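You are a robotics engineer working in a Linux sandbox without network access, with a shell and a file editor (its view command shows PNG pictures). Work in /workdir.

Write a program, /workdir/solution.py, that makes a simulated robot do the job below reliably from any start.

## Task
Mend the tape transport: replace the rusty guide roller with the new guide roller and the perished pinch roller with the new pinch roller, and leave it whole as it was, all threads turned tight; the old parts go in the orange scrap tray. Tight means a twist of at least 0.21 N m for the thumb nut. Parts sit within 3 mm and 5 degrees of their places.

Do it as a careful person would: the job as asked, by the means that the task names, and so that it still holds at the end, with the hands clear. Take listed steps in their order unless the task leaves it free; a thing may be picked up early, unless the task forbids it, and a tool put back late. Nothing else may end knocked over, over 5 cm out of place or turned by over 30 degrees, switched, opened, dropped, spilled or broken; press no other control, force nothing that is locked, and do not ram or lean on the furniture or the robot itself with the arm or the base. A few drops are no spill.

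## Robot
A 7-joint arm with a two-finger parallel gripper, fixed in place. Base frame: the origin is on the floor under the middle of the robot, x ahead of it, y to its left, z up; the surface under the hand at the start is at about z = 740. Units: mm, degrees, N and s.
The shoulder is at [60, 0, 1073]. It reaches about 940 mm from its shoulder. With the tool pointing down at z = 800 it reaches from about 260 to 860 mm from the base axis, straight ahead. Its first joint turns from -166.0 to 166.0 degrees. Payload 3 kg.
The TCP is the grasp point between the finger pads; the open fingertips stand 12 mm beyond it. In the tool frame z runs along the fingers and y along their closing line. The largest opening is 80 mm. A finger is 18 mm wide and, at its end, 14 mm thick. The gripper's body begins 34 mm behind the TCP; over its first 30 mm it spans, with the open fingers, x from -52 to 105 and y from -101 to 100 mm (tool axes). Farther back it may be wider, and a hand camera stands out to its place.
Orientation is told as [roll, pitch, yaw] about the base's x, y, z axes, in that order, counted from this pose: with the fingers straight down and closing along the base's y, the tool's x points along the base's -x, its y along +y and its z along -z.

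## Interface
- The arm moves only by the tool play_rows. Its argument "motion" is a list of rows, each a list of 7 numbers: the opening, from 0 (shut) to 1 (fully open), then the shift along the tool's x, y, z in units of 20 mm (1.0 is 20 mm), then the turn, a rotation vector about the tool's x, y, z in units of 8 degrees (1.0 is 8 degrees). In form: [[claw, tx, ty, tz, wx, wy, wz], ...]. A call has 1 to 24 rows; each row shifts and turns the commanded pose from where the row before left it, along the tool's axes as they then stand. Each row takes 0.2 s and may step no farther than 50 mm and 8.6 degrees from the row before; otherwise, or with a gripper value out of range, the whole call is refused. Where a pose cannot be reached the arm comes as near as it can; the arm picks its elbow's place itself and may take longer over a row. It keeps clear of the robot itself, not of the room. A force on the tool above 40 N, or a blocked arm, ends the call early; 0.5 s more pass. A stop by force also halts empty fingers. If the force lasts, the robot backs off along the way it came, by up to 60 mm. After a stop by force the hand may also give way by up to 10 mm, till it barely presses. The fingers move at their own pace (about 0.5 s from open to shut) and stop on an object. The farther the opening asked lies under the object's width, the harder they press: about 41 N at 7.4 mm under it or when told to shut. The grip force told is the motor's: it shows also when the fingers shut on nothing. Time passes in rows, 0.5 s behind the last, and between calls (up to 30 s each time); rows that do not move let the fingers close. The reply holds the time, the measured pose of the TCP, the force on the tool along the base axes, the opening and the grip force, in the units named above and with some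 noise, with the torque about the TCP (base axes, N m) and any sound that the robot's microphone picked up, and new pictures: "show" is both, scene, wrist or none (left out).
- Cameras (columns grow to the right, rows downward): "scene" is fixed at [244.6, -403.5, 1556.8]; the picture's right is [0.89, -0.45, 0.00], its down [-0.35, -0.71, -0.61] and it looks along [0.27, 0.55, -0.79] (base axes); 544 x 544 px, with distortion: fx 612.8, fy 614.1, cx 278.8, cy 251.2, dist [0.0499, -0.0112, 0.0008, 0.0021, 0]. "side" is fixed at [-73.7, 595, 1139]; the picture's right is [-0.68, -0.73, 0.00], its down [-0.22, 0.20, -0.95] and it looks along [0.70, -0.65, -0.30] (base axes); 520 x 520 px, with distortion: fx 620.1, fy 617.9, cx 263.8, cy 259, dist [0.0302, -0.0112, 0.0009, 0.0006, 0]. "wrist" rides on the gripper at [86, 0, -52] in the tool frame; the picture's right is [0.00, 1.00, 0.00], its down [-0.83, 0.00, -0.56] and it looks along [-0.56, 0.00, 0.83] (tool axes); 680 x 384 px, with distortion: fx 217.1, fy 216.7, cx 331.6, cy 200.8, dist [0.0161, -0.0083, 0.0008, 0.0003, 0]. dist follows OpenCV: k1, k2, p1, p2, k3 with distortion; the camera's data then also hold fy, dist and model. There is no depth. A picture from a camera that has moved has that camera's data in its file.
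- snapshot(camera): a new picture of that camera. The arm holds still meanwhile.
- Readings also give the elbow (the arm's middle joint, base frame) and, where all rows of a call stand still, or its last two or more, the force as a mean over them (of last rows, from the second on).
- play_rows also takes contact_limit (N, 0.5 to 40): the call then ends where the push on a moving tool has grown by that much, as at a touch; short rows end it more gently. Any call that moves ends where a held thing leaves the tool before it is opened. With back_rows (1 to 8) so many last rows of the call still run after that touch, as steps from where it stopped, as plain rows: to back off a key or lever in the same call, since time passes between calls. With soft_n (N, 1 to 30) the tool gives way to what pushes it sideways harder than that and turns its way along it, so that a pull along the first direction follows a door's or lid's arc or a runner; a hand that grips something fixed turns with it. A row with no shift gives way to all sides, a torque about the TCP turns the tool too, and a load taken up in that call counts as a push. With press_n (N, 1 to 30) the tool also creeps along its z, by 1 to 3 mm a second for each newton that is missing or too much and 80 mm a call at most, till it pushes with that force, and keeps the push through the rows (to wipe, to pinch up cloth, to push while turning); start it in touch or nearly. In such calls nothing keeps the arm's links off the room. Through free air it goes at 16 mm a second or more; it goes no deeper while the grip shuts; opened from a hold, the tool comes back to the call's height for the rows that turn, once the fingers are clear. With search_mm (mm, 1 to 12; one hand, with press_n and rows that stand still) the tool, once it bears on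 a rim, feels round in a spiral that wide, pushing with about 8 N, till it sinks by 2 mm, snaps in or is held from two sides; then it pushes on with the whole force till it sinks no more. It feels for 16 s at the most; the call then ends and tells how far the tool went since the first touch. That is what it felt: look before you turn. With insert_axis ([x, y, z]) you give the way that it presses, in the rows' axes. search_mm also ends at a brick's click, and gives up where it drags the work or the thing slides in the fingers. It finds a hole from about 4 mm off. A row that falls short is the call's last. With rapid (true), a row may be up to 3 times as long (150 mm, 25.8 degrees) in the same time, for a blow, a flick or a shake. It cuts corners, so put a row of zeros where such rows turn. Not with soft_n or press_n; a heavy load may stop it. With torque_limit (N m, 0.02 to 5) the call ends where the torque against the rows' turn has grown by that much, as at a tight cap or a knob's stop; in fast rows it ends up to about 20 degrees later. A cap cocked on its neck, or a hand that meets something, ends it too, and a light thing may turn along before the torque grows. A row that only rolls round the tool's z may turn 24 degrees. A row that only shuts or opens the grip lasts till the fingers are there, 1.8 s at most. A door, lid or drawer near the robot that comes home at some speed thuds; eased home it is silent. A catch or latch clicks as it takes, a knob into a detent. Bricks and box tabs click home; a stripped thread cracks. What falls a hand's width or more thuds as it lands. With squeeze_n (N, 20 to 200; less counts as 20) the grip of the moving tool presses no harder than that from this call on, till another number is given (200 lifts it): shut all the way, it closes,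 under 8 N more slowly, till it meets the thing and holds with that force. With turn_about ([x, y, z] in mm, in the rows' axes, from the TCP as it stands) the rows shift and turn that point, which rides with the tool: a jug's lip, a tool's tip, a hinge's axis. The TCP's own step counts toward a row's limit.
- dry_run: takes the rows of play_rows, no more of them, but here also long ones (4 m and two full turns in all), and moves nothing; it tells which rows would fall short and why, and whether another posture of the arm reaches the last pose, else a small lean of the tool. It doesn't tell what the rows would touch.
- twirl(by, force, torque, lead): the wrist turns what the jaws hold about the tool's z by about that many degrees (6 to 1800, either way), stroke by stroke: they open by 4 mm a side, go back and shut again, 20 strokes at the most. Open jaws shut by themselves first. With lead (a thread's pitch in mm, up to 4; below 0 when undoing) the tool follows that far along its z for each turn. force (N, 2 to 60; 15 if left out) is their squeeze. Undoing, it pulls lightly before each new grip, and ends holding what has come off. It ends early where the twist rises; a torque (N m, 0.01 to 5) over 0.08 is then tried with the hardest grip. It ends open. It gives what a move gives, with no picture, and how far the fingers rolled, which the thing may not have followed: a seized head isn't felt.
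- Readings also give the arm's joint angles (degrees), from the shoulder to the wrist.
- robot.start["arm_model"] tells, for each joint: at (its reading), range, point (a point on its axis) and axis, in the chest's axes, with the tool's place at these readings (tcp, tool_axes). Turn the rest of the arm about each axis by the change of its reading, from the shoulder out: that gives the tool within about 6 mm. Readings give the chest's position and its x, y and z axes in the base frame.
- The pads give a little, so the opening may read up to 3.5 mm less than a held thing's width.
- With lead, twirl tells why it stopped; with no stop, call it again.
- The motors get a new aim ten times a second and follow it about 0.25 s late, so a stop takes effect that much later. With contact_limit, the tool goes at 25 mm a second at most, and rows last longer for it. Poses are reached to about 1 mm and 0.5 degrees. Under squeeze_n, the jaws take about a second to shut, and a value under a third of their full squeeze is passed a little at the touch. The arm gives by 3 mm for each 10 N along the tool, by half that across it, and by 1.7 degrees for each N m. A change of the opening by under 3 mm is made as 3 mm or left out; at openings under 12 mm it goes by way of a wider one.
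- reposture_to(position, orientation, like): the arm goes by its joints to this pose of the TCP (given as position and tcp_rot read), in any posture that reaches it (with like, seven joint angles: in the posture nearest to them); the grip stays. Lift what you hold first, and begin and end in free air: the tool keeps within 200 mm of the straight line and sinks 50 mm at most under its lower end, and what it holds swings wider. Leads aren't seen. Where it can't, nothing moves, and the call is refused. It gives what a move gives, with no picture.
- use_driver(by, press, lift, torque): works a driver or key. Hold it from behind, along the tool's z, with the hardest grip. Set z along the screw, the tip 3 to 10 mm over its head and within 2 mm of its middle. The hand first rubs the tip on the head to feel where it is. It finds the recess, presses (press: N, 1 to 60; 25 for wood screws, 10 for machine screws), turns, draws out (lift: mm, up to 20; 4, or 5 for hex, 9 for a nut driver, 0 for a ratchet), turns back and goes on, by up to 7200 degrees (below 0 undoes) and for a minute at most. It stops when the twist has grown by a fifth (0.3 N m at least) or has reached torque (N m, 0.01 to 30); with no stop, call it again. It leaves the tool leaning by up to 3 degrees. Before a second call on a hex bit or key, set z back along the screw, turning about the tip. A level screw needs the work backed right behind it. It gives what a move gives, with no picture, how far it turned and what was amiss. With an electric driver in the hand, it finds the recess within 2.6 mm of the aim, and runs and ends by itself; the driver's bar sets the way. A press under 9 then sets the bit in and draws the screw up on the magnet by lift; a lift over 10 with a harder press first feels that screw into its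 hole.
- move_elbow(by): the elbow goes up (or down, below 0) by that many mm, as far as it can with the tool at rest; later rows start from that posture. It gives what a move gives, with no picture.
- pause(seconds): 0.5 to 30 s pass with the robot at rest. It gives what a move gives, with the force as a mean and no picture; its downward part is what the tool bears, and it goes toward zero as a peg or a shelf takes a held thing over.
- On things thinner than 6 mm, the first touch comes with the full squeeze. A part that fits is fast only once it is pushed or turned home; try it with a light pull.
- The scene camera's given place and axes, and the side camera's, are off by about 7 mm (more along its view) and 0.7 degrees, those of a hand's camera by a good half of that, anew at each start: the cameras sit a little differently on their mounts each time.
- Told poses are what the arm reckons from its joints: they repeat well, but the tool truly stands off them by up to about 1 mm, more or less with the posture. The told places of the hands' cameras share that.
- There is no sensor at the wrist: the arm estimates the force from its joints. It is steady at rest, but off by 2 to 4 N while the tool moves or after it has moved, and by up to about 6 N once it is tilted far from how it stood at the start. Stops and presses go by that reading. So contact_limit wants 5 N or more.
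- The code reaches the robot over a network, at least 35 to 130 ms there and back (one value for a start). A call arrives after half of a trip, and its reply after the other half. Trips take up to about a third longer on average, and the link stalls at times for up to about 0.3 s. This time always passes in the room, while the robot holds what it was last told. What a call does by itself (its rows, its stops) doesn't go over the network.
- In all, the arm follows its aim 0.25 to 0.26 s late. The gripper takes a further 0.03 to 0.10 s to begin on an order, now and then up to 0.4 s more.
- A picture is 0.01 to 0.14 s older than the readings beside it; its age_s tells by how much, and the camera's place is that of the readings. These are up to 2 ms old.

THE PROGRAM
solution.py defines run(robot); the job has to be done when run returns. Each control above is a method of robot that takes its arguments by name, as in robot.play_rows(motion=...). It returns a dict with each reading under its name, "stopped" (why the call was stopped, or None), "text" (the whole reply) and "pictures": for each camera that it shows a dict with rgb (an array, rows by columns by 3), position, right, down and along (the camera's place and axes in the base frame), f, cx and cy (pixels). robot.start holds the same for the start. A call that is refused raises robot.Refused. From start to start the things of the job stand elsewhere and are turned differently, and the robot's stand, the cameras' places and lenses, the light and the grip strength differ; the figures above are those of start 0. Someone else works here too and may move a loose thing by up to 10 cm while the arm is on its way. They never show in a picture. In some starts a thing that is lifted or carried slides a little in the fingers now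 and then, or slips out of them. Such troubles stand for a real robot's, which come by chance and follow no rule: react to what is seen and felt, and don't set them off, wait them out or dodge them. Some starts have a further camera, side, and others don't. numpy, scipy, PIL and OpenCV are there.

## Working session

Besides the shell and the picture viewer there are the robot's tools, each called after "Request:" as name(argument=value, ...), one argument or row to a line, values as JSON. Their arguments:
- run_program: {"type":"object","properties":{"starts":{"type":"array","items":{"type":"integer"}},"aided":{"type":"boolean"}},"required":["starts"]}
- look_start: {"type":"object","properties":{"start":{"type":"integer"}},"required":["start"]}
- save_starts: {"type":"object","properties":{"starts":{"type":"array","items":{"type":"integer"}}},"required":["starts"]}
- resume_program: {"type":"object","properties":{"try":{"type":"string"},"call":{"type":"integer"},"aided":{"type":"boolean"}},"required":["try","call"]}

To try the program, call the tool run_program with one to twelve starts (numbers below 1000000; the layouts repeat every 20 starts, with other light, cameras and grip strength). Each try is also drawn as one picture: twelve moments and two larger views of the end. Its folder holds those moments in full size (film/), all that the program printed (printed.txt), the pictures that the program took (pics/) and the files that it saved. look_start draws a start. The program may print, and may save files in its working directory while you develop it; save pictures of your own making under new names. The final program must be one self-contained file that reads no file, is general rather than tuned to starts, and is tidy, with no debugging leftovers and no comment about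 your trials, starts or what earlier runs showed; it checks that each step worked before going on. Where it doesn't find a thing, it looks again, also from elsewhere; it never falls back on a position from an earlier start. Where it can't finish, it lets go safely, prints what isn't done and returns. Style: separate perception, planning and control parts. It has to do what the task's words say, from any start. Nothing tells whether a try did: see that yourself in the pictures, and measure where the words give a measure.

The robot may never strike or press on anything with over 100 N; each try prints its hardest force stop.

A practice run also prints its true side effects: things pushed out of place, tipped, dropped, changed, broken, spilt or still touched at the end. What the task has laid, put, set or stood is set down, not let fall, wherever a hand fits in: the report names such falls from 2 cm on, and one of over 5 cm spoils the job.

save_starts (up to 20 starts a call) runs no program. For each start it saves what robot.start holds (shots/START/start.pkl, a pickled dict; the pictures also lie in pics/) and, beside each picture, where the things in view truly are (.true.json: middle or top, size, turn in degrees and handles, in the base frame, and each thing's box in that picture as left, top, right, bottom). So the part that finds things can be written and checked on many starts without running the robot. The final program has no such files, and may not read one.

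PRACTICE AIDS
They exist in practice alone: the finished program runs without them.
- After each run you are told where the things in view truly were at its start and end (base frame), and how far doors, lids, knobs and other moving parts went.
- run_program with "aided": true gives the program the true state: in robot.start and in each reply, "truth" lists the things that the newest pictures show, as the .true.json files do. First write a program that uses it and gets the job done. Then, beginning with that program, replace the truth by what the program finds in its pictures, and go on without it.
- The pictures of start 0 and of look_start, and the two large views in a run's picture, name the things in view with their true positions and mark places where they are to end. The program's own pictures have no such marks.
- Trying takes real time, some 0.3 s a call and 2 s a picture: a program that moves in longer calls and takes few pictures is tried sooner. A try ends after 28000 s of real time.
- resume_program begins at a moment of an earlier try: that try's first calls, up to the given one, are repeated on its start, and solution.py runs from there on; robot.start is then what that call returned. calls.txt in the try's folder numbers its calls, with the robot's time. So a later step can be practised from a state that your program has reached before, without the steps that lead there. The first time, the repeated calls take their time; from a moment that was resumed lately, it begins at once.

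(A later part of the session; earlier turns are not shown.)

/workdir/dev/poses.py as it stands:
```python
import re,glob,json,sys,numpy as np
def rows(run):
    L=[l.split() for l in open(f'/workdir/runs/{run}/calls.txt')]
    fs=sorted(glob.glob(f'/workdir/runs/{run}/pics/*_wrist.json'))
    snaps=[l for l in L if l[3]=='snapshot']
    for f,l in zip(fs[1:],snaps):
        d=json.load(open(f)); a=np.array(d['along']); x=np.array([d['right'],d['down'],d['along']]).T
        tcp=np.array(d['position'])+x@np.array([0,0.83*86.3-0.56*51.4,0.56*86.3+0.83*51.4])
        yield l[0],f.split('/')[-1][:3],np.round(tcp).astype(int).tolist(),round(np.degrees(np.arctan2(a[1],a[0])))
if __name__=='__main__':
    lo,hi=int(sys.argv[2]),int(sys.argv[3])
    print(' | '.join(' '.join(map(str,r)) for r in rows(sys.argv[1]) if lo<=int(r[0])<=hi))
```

Request:
run_program(
  starts=[4000,4001,4002,4003,4004,4005,4006,4007,4008,4009],
)

```text
start 4000: the program ran to its end; ended at 583 s after 324 calls; force stops 0; side effects: none; picture: runs/055_start4000/film.png
truly, at the start (base frame, mm): guide roller middle [509.0, 327.0, 761.0], turned 131.0 degrees; pinch roller middle [535.0, 250.0, 761.0], turned -90.0 degrees; roller bridge middle [501.0, 50.0, 803.0], turned -90.0 degrees; thumb nut middle [501.0, 50.0, 814.0], turned -90.0 degrees; rusty guide roller middle [501.0, 96.0, 786.0], turned -90.0 degrees; perished pinch roller middle [501.0, 4.0, 786.0], turned -90.0 degrees; orange scrap tray top [528.0, -191.0, 744.0], turned -87.0 degrees; roller board middle [525.0, 280.0, 750.0], turned -90.0 degrees
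truly, at the end (base frame, mm): guide roller middle [500.0, 96.0, 786.0], turned 131.0 degrees; pinch roller middle [500.0, 3.0, 786.0], turned -130.0 degrees; roller bridge middle [500.0, 49.0, 803.0], turned -90.0 degrees; thumb nut middle [500.0, 50.0, 814.0], turned 106.0 degrees; rusty guide roller middle [525.0, -156.0, 756.0], turned -90.0 degrees; perished pinch roller middle [529.0, -204.0, 756.0], turned -95.0 degrees; orange scrap tray top [528.0, -191.0, 744.0], turned -87.0 degrees; scrap tray middle [528.0, -191.0, 755.0], turned -87.0 degrees; red patch lead middle [679.0, -385.0, 743.0]; tape transport plate middle [534.0, 50.0, 777.0], turned -90.0 degrees; blue patch lead middle [679.0, -455.0, 743.0]; red patch plug middle [794.0, -365.0, 747.0], turned -90.0 degrees; red patch plug middle [794.0, -405.0, 747.0], turned -90.0 degrees; tape transport leaflet middle [815.0, 50.0, 873.0], turned -90.0 degrees; blue patch plug middle [794.0, -435.0, 747.0], turned -90.0 degrees; blue patch plug middle [794.0, -475.0, 747.0], turned -90.0 degrees
The tape transport is mended.

start 4001: the program ran to its end; ended at 567 s after 324 calls; force stops 0; side effects: none; picture: runs/055_start4001/film.png
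truly, at the start (base frame, mm): guide roller middle [213.0, 524.0, 761.0], turned 84.0 degrees; pinch roller middle [305.0, 470.0, 761.0], turned -84.0 degrees; roller bridge middle [425.0, 354.0, 803.0], turned -45.0 degrees; thumb nut middle [425.0, 354.0, 814.0], turned -45.0 degrees; rusty guide roller middle [392.0, 387.0, 786.0], turned -45.0 degrees; perished pinch roller middle [457.0, 322.0, 786.0], turned -45.0 degrees; orange scrap tray top [626.0, 208.0, 744.0], turned -63.0 degrees; tape transport plate middle [449.0, 378.0, 777.0], turned -45.0 degrees; roller board middle [288.0, 518.0, 750.0], turned -43.0 degrees; tape transport leaflet middle [647.0, 576.0, 873.0], turned -45.0 degrees; scrap tray middle [626.0, 208.0, 755.0], turned -63.0 degrees
truly, at the end (base frame, mm): guide roller middle [392.0, 386.0, 786.0], turned 85.0 degrees; pinch roller middle [458.0, 321.0, 786.0], turned -34.0 degrees; roller bridge middle [425.0, 353.0, 803.0], turned -45.0 degrees; thumb nut middle [425.0, 353.0, 814.0], turned 89.0 degrees; rusty guide roller middle [609.0, 240.0, 756.0], turned -75.0 degrees; perished pinch roller middle [632.0, 198.0, 756.0], turned -50.0 degrees; orange scrap tray top [626.0, 208.0, 744.0], turned -63.0 degrees; scrap tray middle [626.0, 208.0, 755.0], turned -63.0 degrees; red patch lead middle [858.0, 172.0, 743.0]; tape transport plate middle [449.0, 378.0, 777.0], turned -45.0 degrees; blue patch lead middle [908.0, 123.0, 743.0]; red patch plug middle [926.0, 268.0, 747.0], turned -45.0 degrees; red patch plug middle [954.0, 240.0, 747.0], turned -45.0 degrees; tape transport leaflet middle [647.0, 576.0, 873.0], turned -45.0 degrees; blue patch plug middle [975.0, 218.0, 747.0], turned -45.0 degrees; blue patch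 plug middle [1003.0, 190.0, 747.0], turned -45.0 degrees
The tape transport is mended.

start 4002: the program ran to its end; ended at 573 s after 324 calls; force stops 0; side effects: none; picture: runs/055_start4002/film.png
truly, at the start (base frame, mm): guide roller middle [513.0, 262.0, 761.0], turned 150.0 degrees; pinch roller middle [501.0, 156.0, 758.0], turned -127.0 degrees; roller bridge middle [501.0, 0.0, 803.0], turned -90.0 degrees; thumb nut middle [501.0, 0.0, 814.0], turned -90.0 degrees; rusty guide roller middle [501.0, 46.0, 786.0], turned -90.0 degrees; perished pinch roller middle [501.0, -46.0, 786.0], turned -90.0 degrees; orange scrap tray top [533.0, -254.0, 744.0], turned -93.0 degrees; tape transport plate middle [535.0, 0.0, 777.0], turned -90.0 degrees; roller board middle [525.0, 230.0, 750.0], turned -90.0 degrees; tape transport leaflet middle [815.0, 0.0, 873.0], turned -90.0 degrees; scrap tray middle [533.0, -254.0, 755.0], turned -93.0 degrees
truly, at the end (base frame, mm): guide roller middle [501.0, 46.0, 786.0], turned 150.0 degrees; pinch roller middle [500.0, -45.0, 786.0], turned -112.0 degrees; roller bridge middle [501.0, 1.0, 803.0], turned -90.0 degrees; thumb nut middle [500.0, 0.0, 814.0], turned 168.0 degrees; rusty guide roller middle [534.0, -218.0, 756.0], turned -90.0 degrees; perished pinch roller middle [532.0, -266.0, 756.0], turned -95.0 degrees; orange scrap tray top [533.0, -254.0, 744.0], turned -93.0 degrees; scrap tray middle [533.0, -254.0, 755.0], turned -93.0 degrees; red patch lead middle [679.0, -435.0, 743.0]; tape transport plate middle [534.0, 0.0, 777.0], turned -90.0 degrees; blue patch lead middle [679.0, -505.0, 743.0]; red patch plug middle [794.0, -415.0, 747.0], turned -90.0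 degrees; tape transport leaflet middle [815.0, 0.0, 873.0], turned -90.0 degrees; order board middle [605.0, -401.0, 579.0], turned -90.0 degrees; blue patch plug middle [794.0, -525.0, 747.0], turned -90.0 degrees
The tape transport is mended.

start 4003: the program ran to its end; ended at 591 s after 349 calls; force stops 0; side effects: none; picture: runs/055_start4003/film.png
truly, at the start (base frame, mm): guide roller middle [485.0, 214.0, 761.0], turned -90.0 degrees; pinch roller middle [469.0, 108.0, 759.0], turned -150.0 degrees; roller bridge middle [451.0, -50.0, 803.0], turned -90.0 degrees; thumb nut middle [451.0, -50.0, 814.0], turned -90.0 degrees; rusty guide roller middle [451.0, -4.0, 786.0], turned -90.0 degrees; perished pinch roller middle [451.0, -96.0, 786.0], turned -90.0 degrees; orange scrap tray top [471.0, -276.0, 744.0], turned -98.0 degrees; tape transport plate middle [485.0, -50.0, 777.0], turned -90.0 degrees; tape transport leaflet middle [765.0, -50.0, 873.0], turned -90.0 degrees; scrap tray middle [471.0, -276.0, 755.0], turned -98.0 degrees; roller board middle [475.0, 180.0, 750.0], turned -90.0 degrees
truly, at the end (base frame, mm): guide roller middle [450.0, -4.0, 786.0], turned -89.0 degrees; pinch roller middle [450.0, -96.0, 786.0], turned -134.0 degrees; roller bridge middle [450.0, -50.0, 803.0], turned -90.0 degrees; thumb nut middle [450.0, -51.0, 814.0], turned 104.0 degrees; rusty guide roller middle [476.0, -241.0, 756.0], turned -90.0 degrees; perished pinch roller middle [469.0, -294.0, 756.0], turned -110.0 degrees; orange scrap tray top [471.0, -276.0, 744.0], turned -98.0 degrees; scrap tray middle [471.0, -276.0, 755.0], turned -98.0 degrees; tape transport plate middle [484.0, -50.0, 777.0],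 turned -90.0 degrees; red patch lead middle [629.0, -485.0, 743.0]; blue patch lead middle [629.0, -555.0, 743.0]; red patch plug middle [744.0, -465.0, 747.0], turned -90.0 degrees; tape transport leaflet middle [765.0, -50.0, 873.0], turned -90.0 degrees; red patch plug middle [744.0, -505.0, 747.0], turned -90.0 degrees; blue patch plug middle [744.0, -535.0, 747.0], turned -90.0 degrees; blue patch plug middle [744.0, -575.0, 747.0], turned -90.0 degrees
The tape transport is mended.

start 4004: the program ran to its end; ended at 595 s after 339 calls; force stops 0; side effects: none; picture: runs/055_start4004/film.png
truly, at the start (base frame, mm): guide roller middle [199.0, 542.0, 758.0], turned -95.0 degrees; pinch roller middle [163.0, 664.0, 756.0], turned -145.0 degrees; roller bridge middle [354.0, 425.0, 803.0], turned -45.0 degrees; thumb nut middle [354.0, 425.0, 814.0], turned -45.0 degrees; rusty guide roller middle [322.0, 457.0, 786.0], turned -45.0 degrees; perished pinch roller middle [387.0, 392.0, 786.0], turned -45.0 degrees; orange scrap tray top [539.0, 286.0, 744.0], turned -68.0 degrees; roller board middle [216.0, 607.0, 750.0], turned -41.0 degrees
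truly, at the end (base frame, mm): guide roller middle [322.0, 457.0, 786.0], turned -146.0 degrees; pinch roller middle [387.0, 392.0, 786.0], turned -133.0 degrees; roller bridge middle [355.0, 424.0, 803.0], turned -45.0 degrees; thumb nut middle [354.0, 424.0, 814.0], turned 141.0 degrees; rusty guide roller middle [525.0, 320.0, 756.0], turned -55.0 degrees; perished pinch roller middle [546.0, 270.0, 756.0], turned -75.0 degrees; orange scrap tray top [539.0, 286.0, 744.0], turned -68.0 degrees; scrap tray middle [539.0, 286.0, 755.0], turned -68.0 degrees; tape transport plate middle [378.0, 448.0, 777.0], turned -45.0 degrees; red patch lead middle [788.0, 243.0, 743.0]; blue patch lead middle [837.0, 194.0, 743.0]; red patch plug middle [855.0, 339.0, 747.0], turned -45.0 degrees; tape transport leaflet middle [576.0, 647.0, 873.0], turned -45.0 degrees; red patch plug middle [883.0, 310.0, 747.0], turned -45.0 degrees; blue patch plug middle [904.0, 289.0, 747.0], turned -45.0 degrees; blue patch plug middle [933.0, 261.0, 747.0], turned -45.0 degrees
Trying again: the fingers missed the roller bridge.
Trying again: the roller bridge isn't where it was.
The tape transport is mended.

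start 4005: the program ran to its end; ended at 554 s after 323 calls; force stops 0; side effects: none; picture: runs/055_start4005/film.png
truly, at the start (base frame, mm): guide roller middle [475.0, 259.0, 761.0], turned -61.0 degrees; pinch roller middle [462.0, 349.0, 758.0], turned 117.0 degrees; roller bridge middle [501.0, 50.0, 803.0], turned -90.0 degrees; thumb nut middle [501.0, 50.0, 814.0], turned -90.0 degrees; rusty guide roller middle [501.0, 96.0, 786.0], turned -90.0 degrees; perished pinch roller middle [501.0, 4.0, 786.0], turned -90.0 degrees; orange scrap tray top [523.0, -206.0, 744.0], turned -105.0 degrees; scrap tray middle [523.0, -206.0, 755.0], turned -105.0 degrees; tape transport plate middle [535.0, 50.0, 777.0], turned -90.0 degrees; pole board middle [600.0, -292.0, 653.0], turned -90.0 degrees; tape transport leaflet middle [815.0, 50.0, 873.0], turned -90.0 degrees; red patch lead middle [679.0, -385.0, 743.0]
truly, at the end (base frame, mm): guide roller middle [499.0, 94.0, 786.0], turned -81.0 degrees; pinch roller middle [501.0, 2.0, 786.0], turned 82.0 degrees; roller bridge middle [500.0, 48.0, 803.0], turned -89.0 degrees; thumb nut middle [500.0, 48.0, 814.0], turned 102.0 degrees; rusty guide roller middle [532.0, -171.0, 756.0], turned -105.0 degrees; perished pinch roller middle [521.0, -218.0, 756.0], turned -110.0 degrees; orange scrap tray top [523.0, -206.0, 744.0], turned -105.0 degrees; scrap tray middle [523.0, -206.0, 755.0], turned -105.0 degrees; red patch lead middle [679.0, -385.0, 743.0]; pole board middle [600.0, -292.0, 653.0], turned -90.0 degrees; tape transport plate middle [534.0, 48.0, 777.0], turned -89.0 degrees; blue patch lead middle [679.0, -455.0, 743.0]; red patch plug middle [794.0, -365.0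, 747.0], turned -90.0 degrees; red patch plug middle [794.0, -405.0, 747.0], turned -90.0 degrees; screw tin middle [575.0, -352.0, 592.0], turned -87.0 degrees; blue patch plug middle [794.0, -435.0, 747.0], turned -90.0 degrees
The tape transport is mended.

start 4006: the program ran to its end; ended at 564 s after 325 calls; force stops 0; side effects: none; picture: runs/055_start4006/film.png
truly, at the start (base frame, mm): guide roller middle [152.0, 662.0, 761.0], turned 39.0 degrees; pinch roller middle [220.0, 608.0, 761.0], turned 64.0 degrees; roller bridge middle [354.0, 496.0, 803.0], turned -45.0 degrees; thumb nut middle [354.0, 496.0, 814.0], turned -45.0 degrees; rusty guide roller middle [322.0, 528.0, 786.0], turned -45.0 degrees; perished pinch roller middle [387.0, 463.0, 786.0], turned -45.0 degrees; orange scrap tray top [575.0, 310.0, 744.0], turned -64.0 degrees; tape transport plate middle [378.0, 520.0, 777.0], turned -45.0 degrees; roller board middle [225.0, 651.0, 750.0], turned -46.0 degrees
truly, at the end (base frame, mm): guide roller middle [321.0, 528.0, 786.0], turned 39.0 degrees; pinch roller middle [387.0, 463.0, 786.0], turned 65.0 degrees; roller bridge middle [354.0, 495.0, 803.0], turned -45.0 degrees; thumb nut middle [354.0, 495.0, 814.0], turned 143.0 degrees; rusty guide roller middle [560.0, 342.0, 756.0], turned -65.0 degrees; perished pinch roller middle [583.0, 294.0, 756.0], turned -65.0 degrees; orange scrap tray top [575.0, 310.0, 744.0], turned -64.0 degrees; scrap tray middle [575.0, 310.0, 755.0], turned -64.0 degrees; red patch lead middle [787.0, 314.0, 743.0]; pole board middle [666.0, 324.0, 653.0], turned -45.0 degrees; blue patch lead middle [837.0, 265.0, 743.0]; red patch plug middle [855.0, 410.0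, 747.0], turned -45.0 degrees; tape transport plate middle [378.0, 519.0, 777.0], turned -45.0 degrees; red patch plug middle [883.0, 381.0, 747.0], turned -45.0 degrees; blue patch plug middle [904.0, 360.0, 747.0], turned -45.0 degrees; order board middle [712.0, 286.0, 579.0], turned -45.0 degrees
The tape transport is mended.

start 4007: the program ran to its end; ended at 569 s after 322 calls; force stops 0; side effects: none; picture: runs/055_start4007/film.png
truly, at the start (base frame, mm): guide roller middle [177.0, 551.0, 758.0], turned 90.0 degrees; pinch roller middle [227.0, 497.0, 757.0], turned 38.0 degrees; roller bridge middle [389.0, 390.0, 803.0], turned -45.0 degrees; thumb nut middle [389.0, 390.0, 814.0], turned -45.0 degrees; rusty guide roller middle [357.0, 422.0, 786.0], turned -45.0 degrees; perished pinch roller middle [422.0, 357.0, 786.0], turned -45.0 degrees; orange scrap tray top [620.0, 211.0, 744.0], turned -49.0 degrees; tape transport plate middle [413.0, 414.0, 777.0], turned -45.0 degrees; roller board middle [247.0, 563.0, 750.0], turned -46.0 degrees; tape transport leaflet middle [611.0, 612.0, 873.0], turned -45.0 degrees
truly, at the end (base frame, mm): guide roller middle [356.0, 420.0, 786.0], turned 52.0 degrees; pinch roller middle [421.0, 356.0, 786.0], turned 5.0 degrees; roller bridge middle [388.0, 388.0, 803.0], turned -45.0 degrees; thumb nut middle [389.0, 388.0, 814.0], turned 140.0 degrees; rusty guide roller middle [596.0, 238.0, 756.0], turned -50.0 degrees; perished pinch roller middle [628.0, 202.0, 756.0], turned -44.0 degrees; orange scrap tray top [620.0, 211.0, 744.0], turned -49.0 degrees; scrap tray middle [620.0, 211.0, 755.0], turned -49.0 degrees; red patch lead middle [823.0, 208.0, 743.0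]; blue patch lead middle [872.0, 159.0, 743.0]; red patch plug middle [890.0, 304.0, 747.0], turned -45.0 degrees; tape transport plate middle [412.0, 412.0, 777.0], turned -45.0 degrees; red patch plug middle [918.0, 275.0, 747.0], turned -45.0 degrees; blue patch plug middle [940.0, 254.0, 747.0], turned -45.0 degrees; blue patch plug middle [968.0, 226.0, 747.0], turned -45.0 degrees; order board middle [747.0, 180.0, 579.0], turned -45.0 degrees
The tape transport is mended.

start 4008: the program ran to its end; ended at 567 s after 334 calls; force stops 0; side effects: none; picture: runs/055_start4008/film.png
truly, at the start (base frame, mm): guide roller middle [237.0, 741.0, 761.0], turned -45.0 degrees; pinch roller middle [252.0, 675.0, 761.0], turned -179.0 degrees; roller bridge middle [389.0, 531.0, 803.0], turned -45.0 degrees; thumb nut middle [389.0, 531.0, 814.0], turned -45.0 degrees; rusty guide roller middle [357.0, 564.0, 786.0], turned -45.0 degrees; perished pinch roller middle [422.0, 499.0, 786.0], turned -45.0 degrees; orange scrap tray top [617.0, 366.0, 744.0], turned -42.0 degrees; scrap tray middle [617.0, 366.0, 755.0], turned -42.0 degrees
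truly, at the end (base frame, mm): guide roller middle [356.0, 562.0, 786.0], turned -54.0 degrees; pinch roller middle [422.0, 497.0, 786.0], turned 141.0 degrees; roller bridge middle [390.0, 530.0, 803.0], turned -45.0 degrees; thumb nut middle [389.0, 530.0, 814.0], turned 139.0 degrees; rusty guide roller middle [589.0, 390.0, 756.0], turned -50.0 degrees; perished pinch roller middle [625.0, 358.0, 756.0], turned -44.0 degrees; orange scrap tray top [617.0, 366.0, 744.0], turned -42.0 degrees; scrap tray middle [617.0, 366.0, 755.0], turned -42.0 degrees; red patch lead middle [823.0, 349.0, 743.0]; blue patch lead middle [872.0, 300.0, 743.0]; red patch plug middle [890.0, 445.0, 747.0], turned -45.0 degrees; tape transport plate middle [413.0, 554.0, 777.0], turned -45.0 degrees; red patch plug middle [918.0, 417.0, 747.0], turned -45.0 degrees; blue patch plug middle [940.0, 396.0, 747.0], turned -45.0 degrees; blue patch plug middle [968.0, 367.0, 747.0], turned -45.0 degrees; tape transport leaflet middle [611.0, 753.0, 873.0], turned -45.0 degrees
The tape transport is mended.

start 4009: the program ran to its end; ended at 557 s after 316 calls; force stops 0; side effects: none; picture: runs/055_start4009/film.png
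truly, at the start (base frame, mm): guide roller middle [256.0, 546.0, 761.0], turned -47.0 degrees; pinch roller middle [200.0, 597.0, 759.0], turned 54.0 degrees; roller bridge middle [425.0, 425.0, 803.0], turned -45.0 degrees; thumb nut middle [425.0, 425.0, 814.0], turned -45.0 degrees; rusty guide roller middle [392.0, 458.0, 786.0], turned -45.0 degrees; perished pinch roller middle [457.0, 393.0, 786.0], turned -45.0 degrees; orange scrap tray top [642.0, 250.0, 744.0], turned -62.0 degrees; scrap tray middle [642.0, 250.0, 755.0], turned -62.0 degrees; tape transport plate middle [449.0, 449.0, 777.0], turned -45.0 degrees
truly, at the end (base frame, mm): guide roller middle [392.0, 456.0, 786.0], turned -46.0 degrees; pinch roller middle [457.0, 392.0, 786.0], turned 21.0 degrees; roller bridge middle [425.0, 424.0, 803.0], turned -45.0 degrees; thumb nut middle [425.0, 424.0, 814.0], turned 133.0 degrees; rusty guide roller middle [626.0, 283.0, 756.0], turned -65.0 degrees; perished pinch roller middle [648.0, 240.0, 756.0], turned -130.0 degrees; orange scrap tray top [642.0, 250.0, 744.0], turned -62.0 degrees; scrap tray middle [642.0, 250.0, 755.0], turned -62.0 degrees; red patch lead middle [858.0, 243.0, 743.0]; blue patch lead middle [908.0, 194.0, 743.0]; tape transport plate middle [449.0, 448.0, 777.0], turned -45.0 degrees; red patch plug middle [925.0, 339.0, 747.0], turned -45.0 degrees; red patch plug middle [954.0, 311.0, 747.0], turned -45.0 degrees; blue patch plug middle [975.0, 290.0, 747.0], turned -45.0 degrees; blue patch plug middle [1003.0, 261.0, 747.0], turned -45.0 degrees; tape transport leaflet middle [647.0, 647.0, 873.0], turned -45.0 degrees
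The tape transport is mended.
```

```bash
cd /workdir && cp solution.py dev/final_055.py && md5sum solution.py && python dev/poses.py 055_start4004 195 275; python dev/poses.py 055_start4003 100 215
```

```text
495cc6864e372f40703e645e1d3194ed  solution.py
195 224 [162, 666, 792] 138 | 197 227 [387, 393, 840] 150 | 199 229 [387, 394, 829] 150 | 207 237 [386, 394, 852] 150 | 209 239 [241, 355, 814] 135 | 219 250 [241, 355, 814] 135 | 221 252 [241, 355, 809] 135 | 223 254 [242, 355, 810] 45 | 225 256 [241, 355, 891] 56 | 228 260 [230, 453, 808] 63 | 230 262 [205, 472, 814] 139 | 238 270 [205, 472, 788] 139 | 240 272 [332, 449, 847] 133 | 242 274 [331, 449, 835] 133 | 249 282 [354, 426, 868] 131 | 251 284 [346, 291, 816] 109 | 259 292 [346, 291, 789] 109 | 261 295 [354, 426, 848] -150 | 263 297 [354, 426, 836] -150
105 126 [365, 129, 810] 90 | 107 129 [451, -4, 854] 90 | 115 137 [450, -4, 847] 90 | 117 140 [476, -242, 802] 90 | 126 149 [476, -241, 822] 90 | 130 154 [485, 212, 826] 140 | 132 156 [484, 213, 829] 140 | 140 164 [485, 213, 799] 140 | 143 168 [450, -5, 846] 140 | 145 170 [451, -4, 834] 141 | 153 178 [451, -5, 852] 140 | 155 181 [450, -97, 851] 140 | 163 189 [450, -96, 839] 140 | 165 192 [468, -295, 795] 120 | 174 201 [469, -294, 822] 120 | 176 204 [470, 106, 823] 165 | 181 209 [469, 104, 828] -79 | 191 220 [468, 103, 800] -79 | 194 223 [452, -95, 842] -75 | 196 225 [450, -95, 834] -76 | 204 234 [451, -97, 852] -71 | 208 238 [365, 128, 814] 89
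```

Request:
run_program(
  starts=[4010,4011,4012,4013,4014,4015,4016,4017,4018,4019],
)

```text
start 4010: the program ran to its end; ended at 566 s after 323 calls; force stops 0; side effects: none; picture: runs/056_start4010/film.png
truly, at the start (base frame, mm): guide roller middle [587.0, -182.0, 761.0], turned 45.0 degrees; pinch roller middle [559.0, -127.0, 757.0], turned 54.0 degrees; roller bridge middle [354.0, -354.0, 803.0], turned -135.0 degrees; thumb nut middle [354.0, -354.0, 814.0], turned -135.0 degrees; rusty guide roller middle [387.0, -322.0, 786.0], turned -135.0 degrees; perished pinch roller middle [322.0, -387.0, 786.0], turned -135.0 degrees; orange scrap tray top [204.0, -548.0, 744.0], turned -129.0 degrees; scrap tray middle [204.0, -548.0, 755.0], turned -129.0 degrees; tape transport plate middle [378.0, -378.0, 777.0], turned -135.0 degrees
truly, at the end (base frame, mm): guide roller middle [384.0, -320.0, 786.0], turned -24.0 degrees; pinch roller middle [320.0, -386.0, 786.0], turned 68.0 degrees; roller bridge middle [352.0, -353.0, 803.0], turned -135.0 degrees; thumb nut middle [352.0, -353.0, 814.0], turned 46.0 degrees; rusty guide roller middle [226.0, -521.0, 756.0], turned -140.0 degrees; perished pinch roller middle [195.0, -558.0, 756.0], turned -134.0 degrees; orange scrap tray top [204.0, -548.0, 744.0], turned -129.0 degrees; scrap tray middle [204.0, -548.0, 755.0], turned -129.0 degrees; red patch lead middle [172.0, -787.0, 743.0]; tape transport plate middle [376.0, -377.0, 777.0], turned -135.0 degrees; blue patch lead middle [123.0, -837.0, 743.0]; red patch plug middle [268.0, -855.0, 747.0], turned -135.0 degrees; red patch plug middle [240.0, -883.0, 747.0], turned -135.0 degrees; tape transport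 leaflet middle [576.0, -576.0, 873.0], turned -135.0 degrees; blue patch plug middle [219.0, -904.0, 747.0], turned -135.0 degrees; blue patch plug middle [190.0, -933.0, 747.0], turned -135.0 degrees
The tape transport is mended.

start 4011: the program ran to its end; ended at 623 s after 342 calls; force stops 0; side effects: none; picture: runs/056_start4011/film.png
truly, at the start (base frame, mm): guide roller middle [472.0, 334.0, 761.0], turned -86.0 degrees; pinch roller middle [529.0, 303.0, 761.0], turned -89.0 degrees; roller bridge middle [501.0, 100.0, 803.0], turned -90.0 degrees; thumb nut middle [501.0, 100.0, 814.0], turned -90.0 degrees; rusty guide roller middle [501.0, 146.0, 786.0], turned -90.0 degrees; perished pinch roller middle [501.0, 54.0, 786.0], turned -90.0 degrees; orange scrap tray top [542.0, -159.0, 744.0], turned -100.0 degrees; roller board middle [518.0, 333.0, 750.0], turned -89.0 degrees; tape transport plate middle [535.0, 100.0, 777.0], turned -90.0 degrees
truly, at the end (base frame, mm): guide roller middle [499.0, 145.0, 786.0], turned -88.0 degrees; pinch roller middle [500.0, 53.0, 786.0], turned -119.0 degrees; roller bridge middle [499.0, 98.0, 803.0], turned -90.0 degrees; thumb nut middle [499.0, 99.0, 814.0], turned 99.0 degrees; rusty guide roller middle [549.0, -124.0, 756.0], turned -64.0 degrees; perished pinch roller middle [539.0, -172.0, 756.0], turned -73.0 degrees; orange scrap tray top [542.0, -159.0, 744.0], turned -100.0 degrees; scrap tray middle [542.0, -159.0, 755.0], turned -100.0 degrees; red patch lead middle [679.0, -335.0, 743.0]; tape transport plate middle [533.0, 99.0, 777.0], turned -90.0 degrees; blue patch lead middle [679.0, -405.0, 743.0]; red patch plug middle [794.0, -315.0, 747.0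], turned -90.0 degrees; red patch plug middle [794.0, -355.0, 747.0], turned -90.0 degrees; blue patch plug middle [794.0, -385.0, 747.0], turned -90.0 degrees; tape transport leaflet middle [815.0, 100.0, 873.0], turned -90.0 degrees; blue patch plug middle [794.0, -425.0, 747.0], turned -90.0 degrees
Trying again: the roller bridge isn't where it was.
The tape transport is mended.

start 4012: the program ran to its end; ended at 565 s after 320 calls; force stops 0; side effects: none; picture: runs/056_start4012/film.png
truly, at the start (base frame, mm): guide roller middle [221.0, 542.0, 761.0], turned 50.0 degrees; pinch roller middle [313.0, 464.0, 758.0], turned -15.0 degrees; roller bridge middle [425.0, 354.0, 803.0], turned -45.0 degrees; thumb nut middle [425.0, 354.0, 814.0], turned -45.0 degrees; rusty guide roller middle [392.0, 387.0, 786.0], turned -45.0 degrees; perished pinch roller middle [457.0, 322.0, 786.0], turned -45.0 degrees; orange scrap tray top [632.0, 209.0, 744.0], turned -35.0 degrees; tape transport plate middle [449.0, 378.0, 777.0], turned -45.0 degrees; roller board middle [279.0, 534.0, 750.0], turned -45.0 degrees; tape transport leaflet middle [647.0, 576.0, 873.0], turned -45.0 degrees
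truly, at the end (base frame, mm): guide roller middle [391.0, 385.0, 786.0], turned 29.0 degrees; pinch roller middle [456.0, 321.0, 786.0], turned -8.0 degrees; roller bridge middle [423.0, 354.0, 803.0], turned -45.0 degrees; thumb nut middle [423.0, 353.0, 814.0], turned -89.0 degrees; rusty guide roller middle [604.0, 230.0, 756.0], turned -46.0 degrees; perished pinch roller middle [641.0, 201.0, 756.0], turned -120.0 degrees; orange scrap tray top [633.0, 209.0, 744.0], turned -35.0 degrees; scrap tray middle [633.0, 209.0, 755.0], turned -35.0 degrees; red patch lead middle [858.0, 172.0, 743.0]; tape transport plate middle [447.0, 377.0, 777.0], turned -45.0 degrees; blue patch lead middle [908.0, 123.0, 743.0]; red patch plug middle [926.0, 268.0, 747.0], turned -45.0 degrees; red patch plug middle [954.0, 240.0, 747.0], turned -45.0 degrees; blue patch plug middle [975.0, 218.0, 747.0], turned -45.0 degrees; tape transport leaflet middle [647.0, 576.0, 873.0], turned -45.0 degrees; blue patch plug middle [1003.0, 190.0, 747.0], turned -45.0 degrees
The tape transport is mended.

start 4013: the program ran to its end; ended at 587 s after 334 calls; force stops 0; side effects: none; picture: runs/056_start4013/film.png
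truly, at the start (base frame, mm): guide roller middle [212.0, 652.0, 761.0], turned 19.0 degrees; pinch roller middle [274.0, 603.0, 761.0], turned -54.0 degrees; roller bridge middle [390.0, 460.0, 803.0], turned -45.0 degrees; thumb nut middle [390.0, 460.0, 814.0], turned -45.0 degrees; rusty guide roller middle [357.0, 493.0, 786.0], turned -45.0 degrees; perished pinch roller middle [422.0, 428.0, 786.0], turned -45.0 degrees; orange scrap tray top [617.0, 293.0, 744.0], turned -28.0 degrees; roller board middle [244.0, 640.0, 750.0], turned -45.0 degrees; tape transport plate middle [414.0, 484.0, 777.0], turned -45.0 degrees
truly, at the end (base frame, mm): guide roller middle [356.0, 490.0, 786.0], turned 9.0 degrees; pinch roller middle [422.0, 426.0, 786.0], turned -103.0 degrees; roller bridge middle [390.0, 458.0, 803.0], turned -44.0 degrees; thumb nut middle [389.0, 458.0, 814.0], turned 137.0 degrees; rusty guide roller middle [586.0, 309.0, 756.0], turned -35.0 degrees; perished pinch roller middle [628.0, 287.0, 756.0], turned -29.0 degrees; orange scrap tray top [617.0, 293.0, 744.0], turned -28.0 degrees; scrap tray middle [617.0, 293.0, 755.0], turned -28.0 degrees; red patch lead middle [823.0, 278.0, 743.0]; pole board middle [701.0, 289.0, 653.0], turned -45.0 degrees; blue patch lead middle [872.0, 229.0, 743.0]; red patch plug middle [890.0, 374.0, 747.0], turned -45.0 degrees; tape transport plate middle [413.0, 482.0, 777.0], turned -45.0 degrees; red patch plug middle [919.0, 346.0, 747.0], turned -45.0 degrees; blue patch plug middle [940.0, 325.0, 747.0], turned -45.0 degrees; screw tin middle [726.0, 229.0, 592.0], turned -42.0 degrees
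Trying again: the perished pinch roller didn't come free.
The tape transport is mended.

start 4014: the program ran to its end; ended at 591 s after 339 calls; force stops 0; side effects: none; picture: runs/056_start4014/film.png
truly, at the start (base frame, mm): guide roller middle [633.0, 286.0, 761.0], turned 22.0 degrees; pinch roller middle [652.0, 225.0, 761.0], turned -93.0 degrees; roller bridge middle [651.0, 0.0, 803.0], turned -90.0 degrees; thumb nut middle [651.0, 0.0, 814.0], turned -90.0 degrees; rusty guide roller middle [651.0, 46.0, 786.0], turned -90.0 degrees; perished pinch roller middle [651.0, -46.0, 786.0], turned -90.0 degrees; orange scrap tray top [684.0, -280.0, 744.0], turned -98.0 degrees; scrap tray middle [684.0, -280.0, 755.0], turned -98.0 degrees; tape transport plate middle [685.0, 0.0, 777.0], turned -90.0 degrees
truly, at the end (base frame, mm): guide roller middle [649.0, 46.0, 786.0], turned 22.0 degrees; pinch roller middle [649.0, -46.0, 786.0], turned -93.0 degrees; roller bridge middle [649.0, 0.0, 803.0], turned -90.0 degrees; thumb nut middle [649.0, 0.0, 814.0], turned 100.0 degrees; rusty guide roller middle [689.0, -244.0, 756.0], turned -105.0 degrees; perished pinch roller middle [681.0, -298.0, 756.0], turned 90.0 degrees; orange scrap tray top [684.0, -280.0, 744.0], turned -98.0 degrees; scrap tray middle [684.0, -280.0, 755.0], turned -98.0 degrees; red patch lead middle [829.0, -435.0, 743.0]; blue patch lead middle [829.0, -505.0, 743.0]; red patch plug middle [944.0, -415.0, 747.0], turned -90.0 degrees; tape transport plate middle [683.0, 0.0, 777.0], turned -90.0 degrees; red patch plug middle [944.0, -455.0, 747.0], turned -90.0 degrees; blue patch plug middle [944.0, -485.0, 747.0], turned -90.0 degrees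; blue patch plug middle [944.0, -525.0, 747.0], turned -90.0 degrees; tape transport leaflet middle [965.0, 0.0, 873.0], turned -90.0 degrees
Trying again: the fingers missed the roller bridge.
Trying again: the roller bridge isn't where it was.
The tape transport is mended.

start 4015: the program ran to its end; ended at 575 s after 324 calls; force stops 0; side effects: none; picture: runs/056_start4015/film.png
truly, at the start (base frame, mm): guide roller middle [200.0, 558.0, 761.0], turned 108.0 degrees; pinch roller middle [272.0, 555.0, 761.0], turned -45.0 degrees; roller bridge middle [390.0, 390.0, 803.0], turned -45.0 degrees; thumb nut middle [390.0, 390.0, 814.0], turned -45.0 degrees; rusty guide roller middle [357.0, 422.0, 786.0], turned -45.0 degrees; perished pinch roller middle [422.0, 357.0, 786.0], turned -45.0 degrees; orange scrap tray top [598.0, 222.0, 744.0], turned -64.0 degrees; roller board middle [244.0, 569.0, 750.0], turned -45.0 degrees; tape transport plate middle [414.0, 414.0, 777.0], turned -45.0 degrees
truly, at the end (base frame, mm): guide roller middle [357.0, 420.0, 786.0], turned 88.0 degrees; pinch roller middle [422.0, 356.0, 786.0], turned -65.0 degrees; roller bridge middle [390.0, 388.0, 803.0], turned -45.0 degrees; thumb nut middle [389.0, 388.0, 814.0], turned 139.0 degrees; rusty guide roller middle [582.0, 254.0, 756.0], turned -65.0 degrees; perished pinch roller middle [603.0, 212.0, 756.0], turned -59.0 degrees; orange scrap tray top [598.0, 222.0, 744.0], turned -64.0 degrees; scrap tray middle [598.0, 222.0, 755.0], turned -64.0 degrees; red patch lead middle [823.0, 208.0, 743.0]; tape transport plate middle [413.0, 412.0, 777.0], turned -45.0 degrees; blue patch lead middle [872.0, 158.0, 743.0]; red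 patch plug middle [890.0, 303.0, 747.0], turned -45.0 degrees; red patch plug middle [919.0, 275.0, 747.0], turned -45.0 degrees; blue patch plug middle [940.0, 254.0, 747.0], turned -45.0 degrees; tape transport leaflet middle [611.0, 611.0, 873.0], turned -45.0 degrees; blue patch plug middle [968.0, 226.0, 747.0], turned -45.0 degrees
The tape transport is mended.

start 4016: the program ran to its end; ended at 552 s after 317 calls; force stops 0; side effects: none; picture: runs/056_start4016/film.png
truly, at the start (base frame, mm): guide roller middle [200.0, 572.0, 752.0], turned -42.0 degrees; pinch roller middle [91.0, 650.0, 761.0], turned 135.0 degrees; roller bridge middle [319.0, 460.0, 803.0], turned -45.0 degrees; thumb nut middle [319.0, 460.0, 814.0], turned -45.0 degrees; rusty guide roller middle [286.0, 493.0, 786.0], turned -45.0 degrees; perished pinch roller middle [351.0, 428.0, 786.0], turned -45.0 degrees; orange scrap tray top [547.0, 281.0, 744.0], turned -25.0 degrees; scrap tray middle [547.0, 281.0, 755.0], turned -25.0 degrees
truly, at the end (base frame, mm): guide roller middle [286.0, 491.0, 786.0], turned -41.0 degrees; pinch roller middle [351.0, 427.0, 786.0], turned 135.0 degrees; roller bridge middle [319.0, 459.0, 803.0], turned -45.0 degrees; thumb nut middle [318.0, 459.0, 814.0], turned 146.0 degrees; rusty guide roller middle [514.0, 296.0, 756.0], turned -35.0 degrees; perished pinch roller middle [560.0, 278.0, 756.0], turned -89.0 degrees; orange scrap tray top [547.0, 281.0, 744.0], turned -25.0 degrees; scrap tray middle [547.0, 281.0, 755.0], turned -25.0 degrees; red patch lead middle [752.0, 278.0, 743.0]; pole board middle [630.0, 289.0, 653.0], turned -45.0 degrees; blue patch lead middle [802.0, 229.0, 743.0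]; red patch plug middle [820.0, 374.0, 747.0], turned -45.0 degrees; tape transport plate middle [342.0, 483.0, 777.0], turned -45.0 degrees; red patch plug middle [848.0, 346.0, 747.0], turned -45.0 degrees; blue patch plug middle [869.0, 325.0, 747.0], turned -45.0 degrees; blue patch plug middle [897.0, 296.0, 747.0], turned -45.0 degrees
The tape transport is mended.

start 4017: the program ran to its end; ended at 584 s after 321 calls; force stops 0; side effects: none; picture: runs/056_start4017/film.png
truly, at the start (base frame, mm): guide roller middle [177.0, 564.0, 761.0], turned -148.0 degrees; pinch roller middle [224.0, 525.0, 761.0], turned 73.0 degrees; roller bridge middle [354.0, 425.0, 803.0], turned -45.0 degrees; thumb nut middle [354.0, 425.0, 814.0], turned -45.0 degrees; rusty guide roller middle [322.0, 458.0, 786.0], turned -45.0 degrees; perished pinch roller middle [387.0, 393.0, 786.0], turned -45.0 degrees; orange scrap tray top [548.0, 269.0, 744.0], turned -43.0 degrees; roller board middle [212.0, 589.0, 750.0], turned -45.0 degrees
truly, at the end (base frame, mm): guide roller middle [321.0, 457.0, 786.0], turned -148.0 degrees; pinch roller middle [386.0, 392.0, 786.0], turned 116.0 degrees; roller bridge middle [353.0, 424.0, 803.0], turned -45.0 degrees; thumb nut middle [353.0, 424.0, 814.0], turned 147.0 degrees; rusty guide roller middle [522.0, 294.0, 756.0], turned -50.0 degrees; perished pinch roller middle [558.0, 261.0, 756.0], turned -15.0 degrees; orange scrap tray top [548.0, 269.0, 744.0], turned -43.0 degrees; scrap tray middle [548.0, 269.0, 755.0], turned -43.0 degrees; red patch lead middle [787.0, 243.0, 743.0]; tape transport plate middle [377.0, 448.0, 777.0], turned -45.0 degrees; pole board middle [666.0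, 254.0, 653.0], turned -45.0 degrees; blue patch lead middle [837.0, 194.0, 743.0]; red patch plug middle [855.0, 339.0, 747.0], turned -45.0 degrees; red patch plug middle [883.0, 311.0, 747.0], turned -45.0 degrees; blue patch plug middle [904.0, 290.0, 747.0], turned -45.0 degrees; tape transport leaflet middle [576.0, 647.0, 873.0], turned -45.0 degrees
The tape transport is mended.

start 4018: the program ran to its end; ended at 543 s after 313 calls; force stops 0; side effects: none; picture: runs/056_start4018/film.png
truly, at the start (base frame, mm): guide roller middle [242.0, 590.0, 761.0], turned 66.0 degrees; pinch roller middle [250.0, 479.0, 759.0], turned -37.0 degrees; roller bridge middle [425.0, 354.0, 803.0], turned -45.0 degrees; thumb nut middle [425.0, 354.0, 814.0], turned -45.0 degrees; rusty guide roller middle [392.0, 387.0, 786.0], turned -45.0 degrees; perished pinch roller middle [457.0, 322.0, 786.0], turned -45.0 degrees; orange scrap tray top [603.0, 208.0, 744.0], turned -25.0 degrees; roller board middle [274.0, 535.0, 750.0], turned -44.0 degrees; tape transport plate middle [449.0, 378.0, 777.0], turned -45.0 degrees
truly, at the end (base frame, mm): guide roller middle [391.0, 386.0, 786.0], turned 66.0 degrees; pinch roller middle [457.0, 321.0, 786.0], turned -81.0 degrees; roller bridge middle [424.0, 353.0, 803.0], turned -45.0 degrees; thumb nut middle [424.0, 353.0, 814.0], turned 90.0 degrees; rusty guide roller middle [571.0, 223.0, 756.0], turned -45.0 degrees; perished pinch roller middle [614.0, 202.0, 756.0], turned -89.0 degrees; orange scrap tray top [603.0, 208.0, 744.0], turned -25.0 degrees; scrap tray middle [603.0, 208.0, 755.0], turned -25.0 degrees; tape transport plate middle [448.0, 377.0, 777.0], turned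 -45.0 degrees; red patch lead middle [858.0, 173.0, 743.0]; blue patch lead middle [908.0, 123.0, 743.0]; red patch plug middle [925.0, 268.0, 747.0], turned -45.0 degrees; tape transport leaflet middle [647.0, 576.0, 873.0], turned -45.0 degrees; red patch plug middle [954.0, 240.0, 747.0], turned -45.0 degrees; blue patch plug middle [975.0, 219.0, 747.0], turned -45.0 degrees; blue patch plug middle [1003.0, 191.0, 747.0], turned -45.0 degrees
The tape transport is mended.

start 4019: the program ran to its end; ended at 559 s after 329 calls; force stops 0; side effects: none; picture: runs/056_start4019/film.png
truly, at the start (base frame, mm): guide roller middle [263.0, 653.0, 761.0], turned 20.0 degrees; pinch roller middle [200.0, 598.0, 757.0], turned 10.0 degrees; roller bridge middle [390.0, 460.0, 803.0], turned -45.0 degrees; thumb nut middle [390.0, 460.0, 814.0], turned -45.0 degrees; rusty guide roller middle [357.0, 493.0, 786.0], turned -45.0 degrees; perished pinch roller middle [422.0, 428.0, 786.0], turned -45.0 degrees; orange scrap tray top [617.0, 295.0, 744.0], turned -43.0 degrees
truly, at the end (base frame, mm): guide roller middle [357.0, 491.0, 786.0], turned 20.0 degrees; pinch roller middle [422.0, 427.0, 786.0], turned -22.0 degrees; roller bridge middle [389.0, 460.0, 803.0], turned -45.0 degrees; thumb nut middle [389.0, 459.0, 814.0], turned 146.0 degrees; rusty guide roller middle [591.0, 319.0, 756.0], turned -50.0 degrees; perished pinch roller middle [625.0, 286.0, 756.0], turned -15.0 degrees; orange scrap tray top [617.0, 295.0, 744.0], turned -43.0 degrees; scrap tray middle [617.0, 295.0, 755.0], turned -43.0 degrees; red patch lead middle [823.0, 278.0, 743.0]; blue patch lead middle [872.0, 229.0, 743.0]; red patch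 plug middle [890.0, 374.0, 747.0], turned -45.0 degrees; tape transport plate middle [413.0, 483.0, 777.0], turned -45.0 degrees; red patch plug middle [919.0, 346.0, 747.0], turned -45.0 degrees; blue patch plug middle [940.0, 325.0, 747.0], turned -45.0 degrees; blue patch plug middle [968.0, 296.0, 747.0], turned -45.0 degrees; tape transport leaflet middle [611.0, 682.0, 873.0], turned -45.0 degrees
The tape transport is mended.
```

```bash
cd /workdir && md5sum solution.py dev/final_055.py && ls runs | tail -25 && for d in runs/*_start4013 runs/*_start4004 runs/*_start4011 runs/*_start4014; do echo "== $d"; ls $d; cat $d/printed.txt; done
```

```text
495cc6864e372f40703e645e1d3194ed  solution.py
495cc6864e372f40703e645e1d3194ed  dev/final_055.py
054_start3027
054_start3031
054_start3032
054_start3034
054_start3038
055_start4000
055_start4001
055_start4002
055_start4003
055_start4004
055_start4005
055_start4006
055_start4007
055_start4008
055_start4009
056_start4010
056_start4011
056_start4012
056_start4013
056_start4014
056_start4015
056_start4016
056_start4017
056_start4018
056_start4019
== runs/056_start4013
calls.txt
film
film.png
pics
printed.txt
solution.py
Trying again: the perished pinch roller didn't come free.
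The tape transport is mended.
== runs/055_start4004
calls.txt
film
film.png
pics
printed.txt
solution.py
Trying again: the fingers missed the roller bridge.
Trying again: the roller bridge isn't where it was.
The tape transport is mended.
== runs/056_start4011
calls.txt
film
film.png
pics
printed.txt
solution.py
Trying again: the roller bridge isn't where it was.
The tape transport is mended.
== runs/056_start4014
calls.txt
film
film.png
pics
printed.txt
solution.py
Trying again: the fingers missed the roller bridge.
Trying again: the roller bridge isn't where it was.
The tape transport is mended.
```

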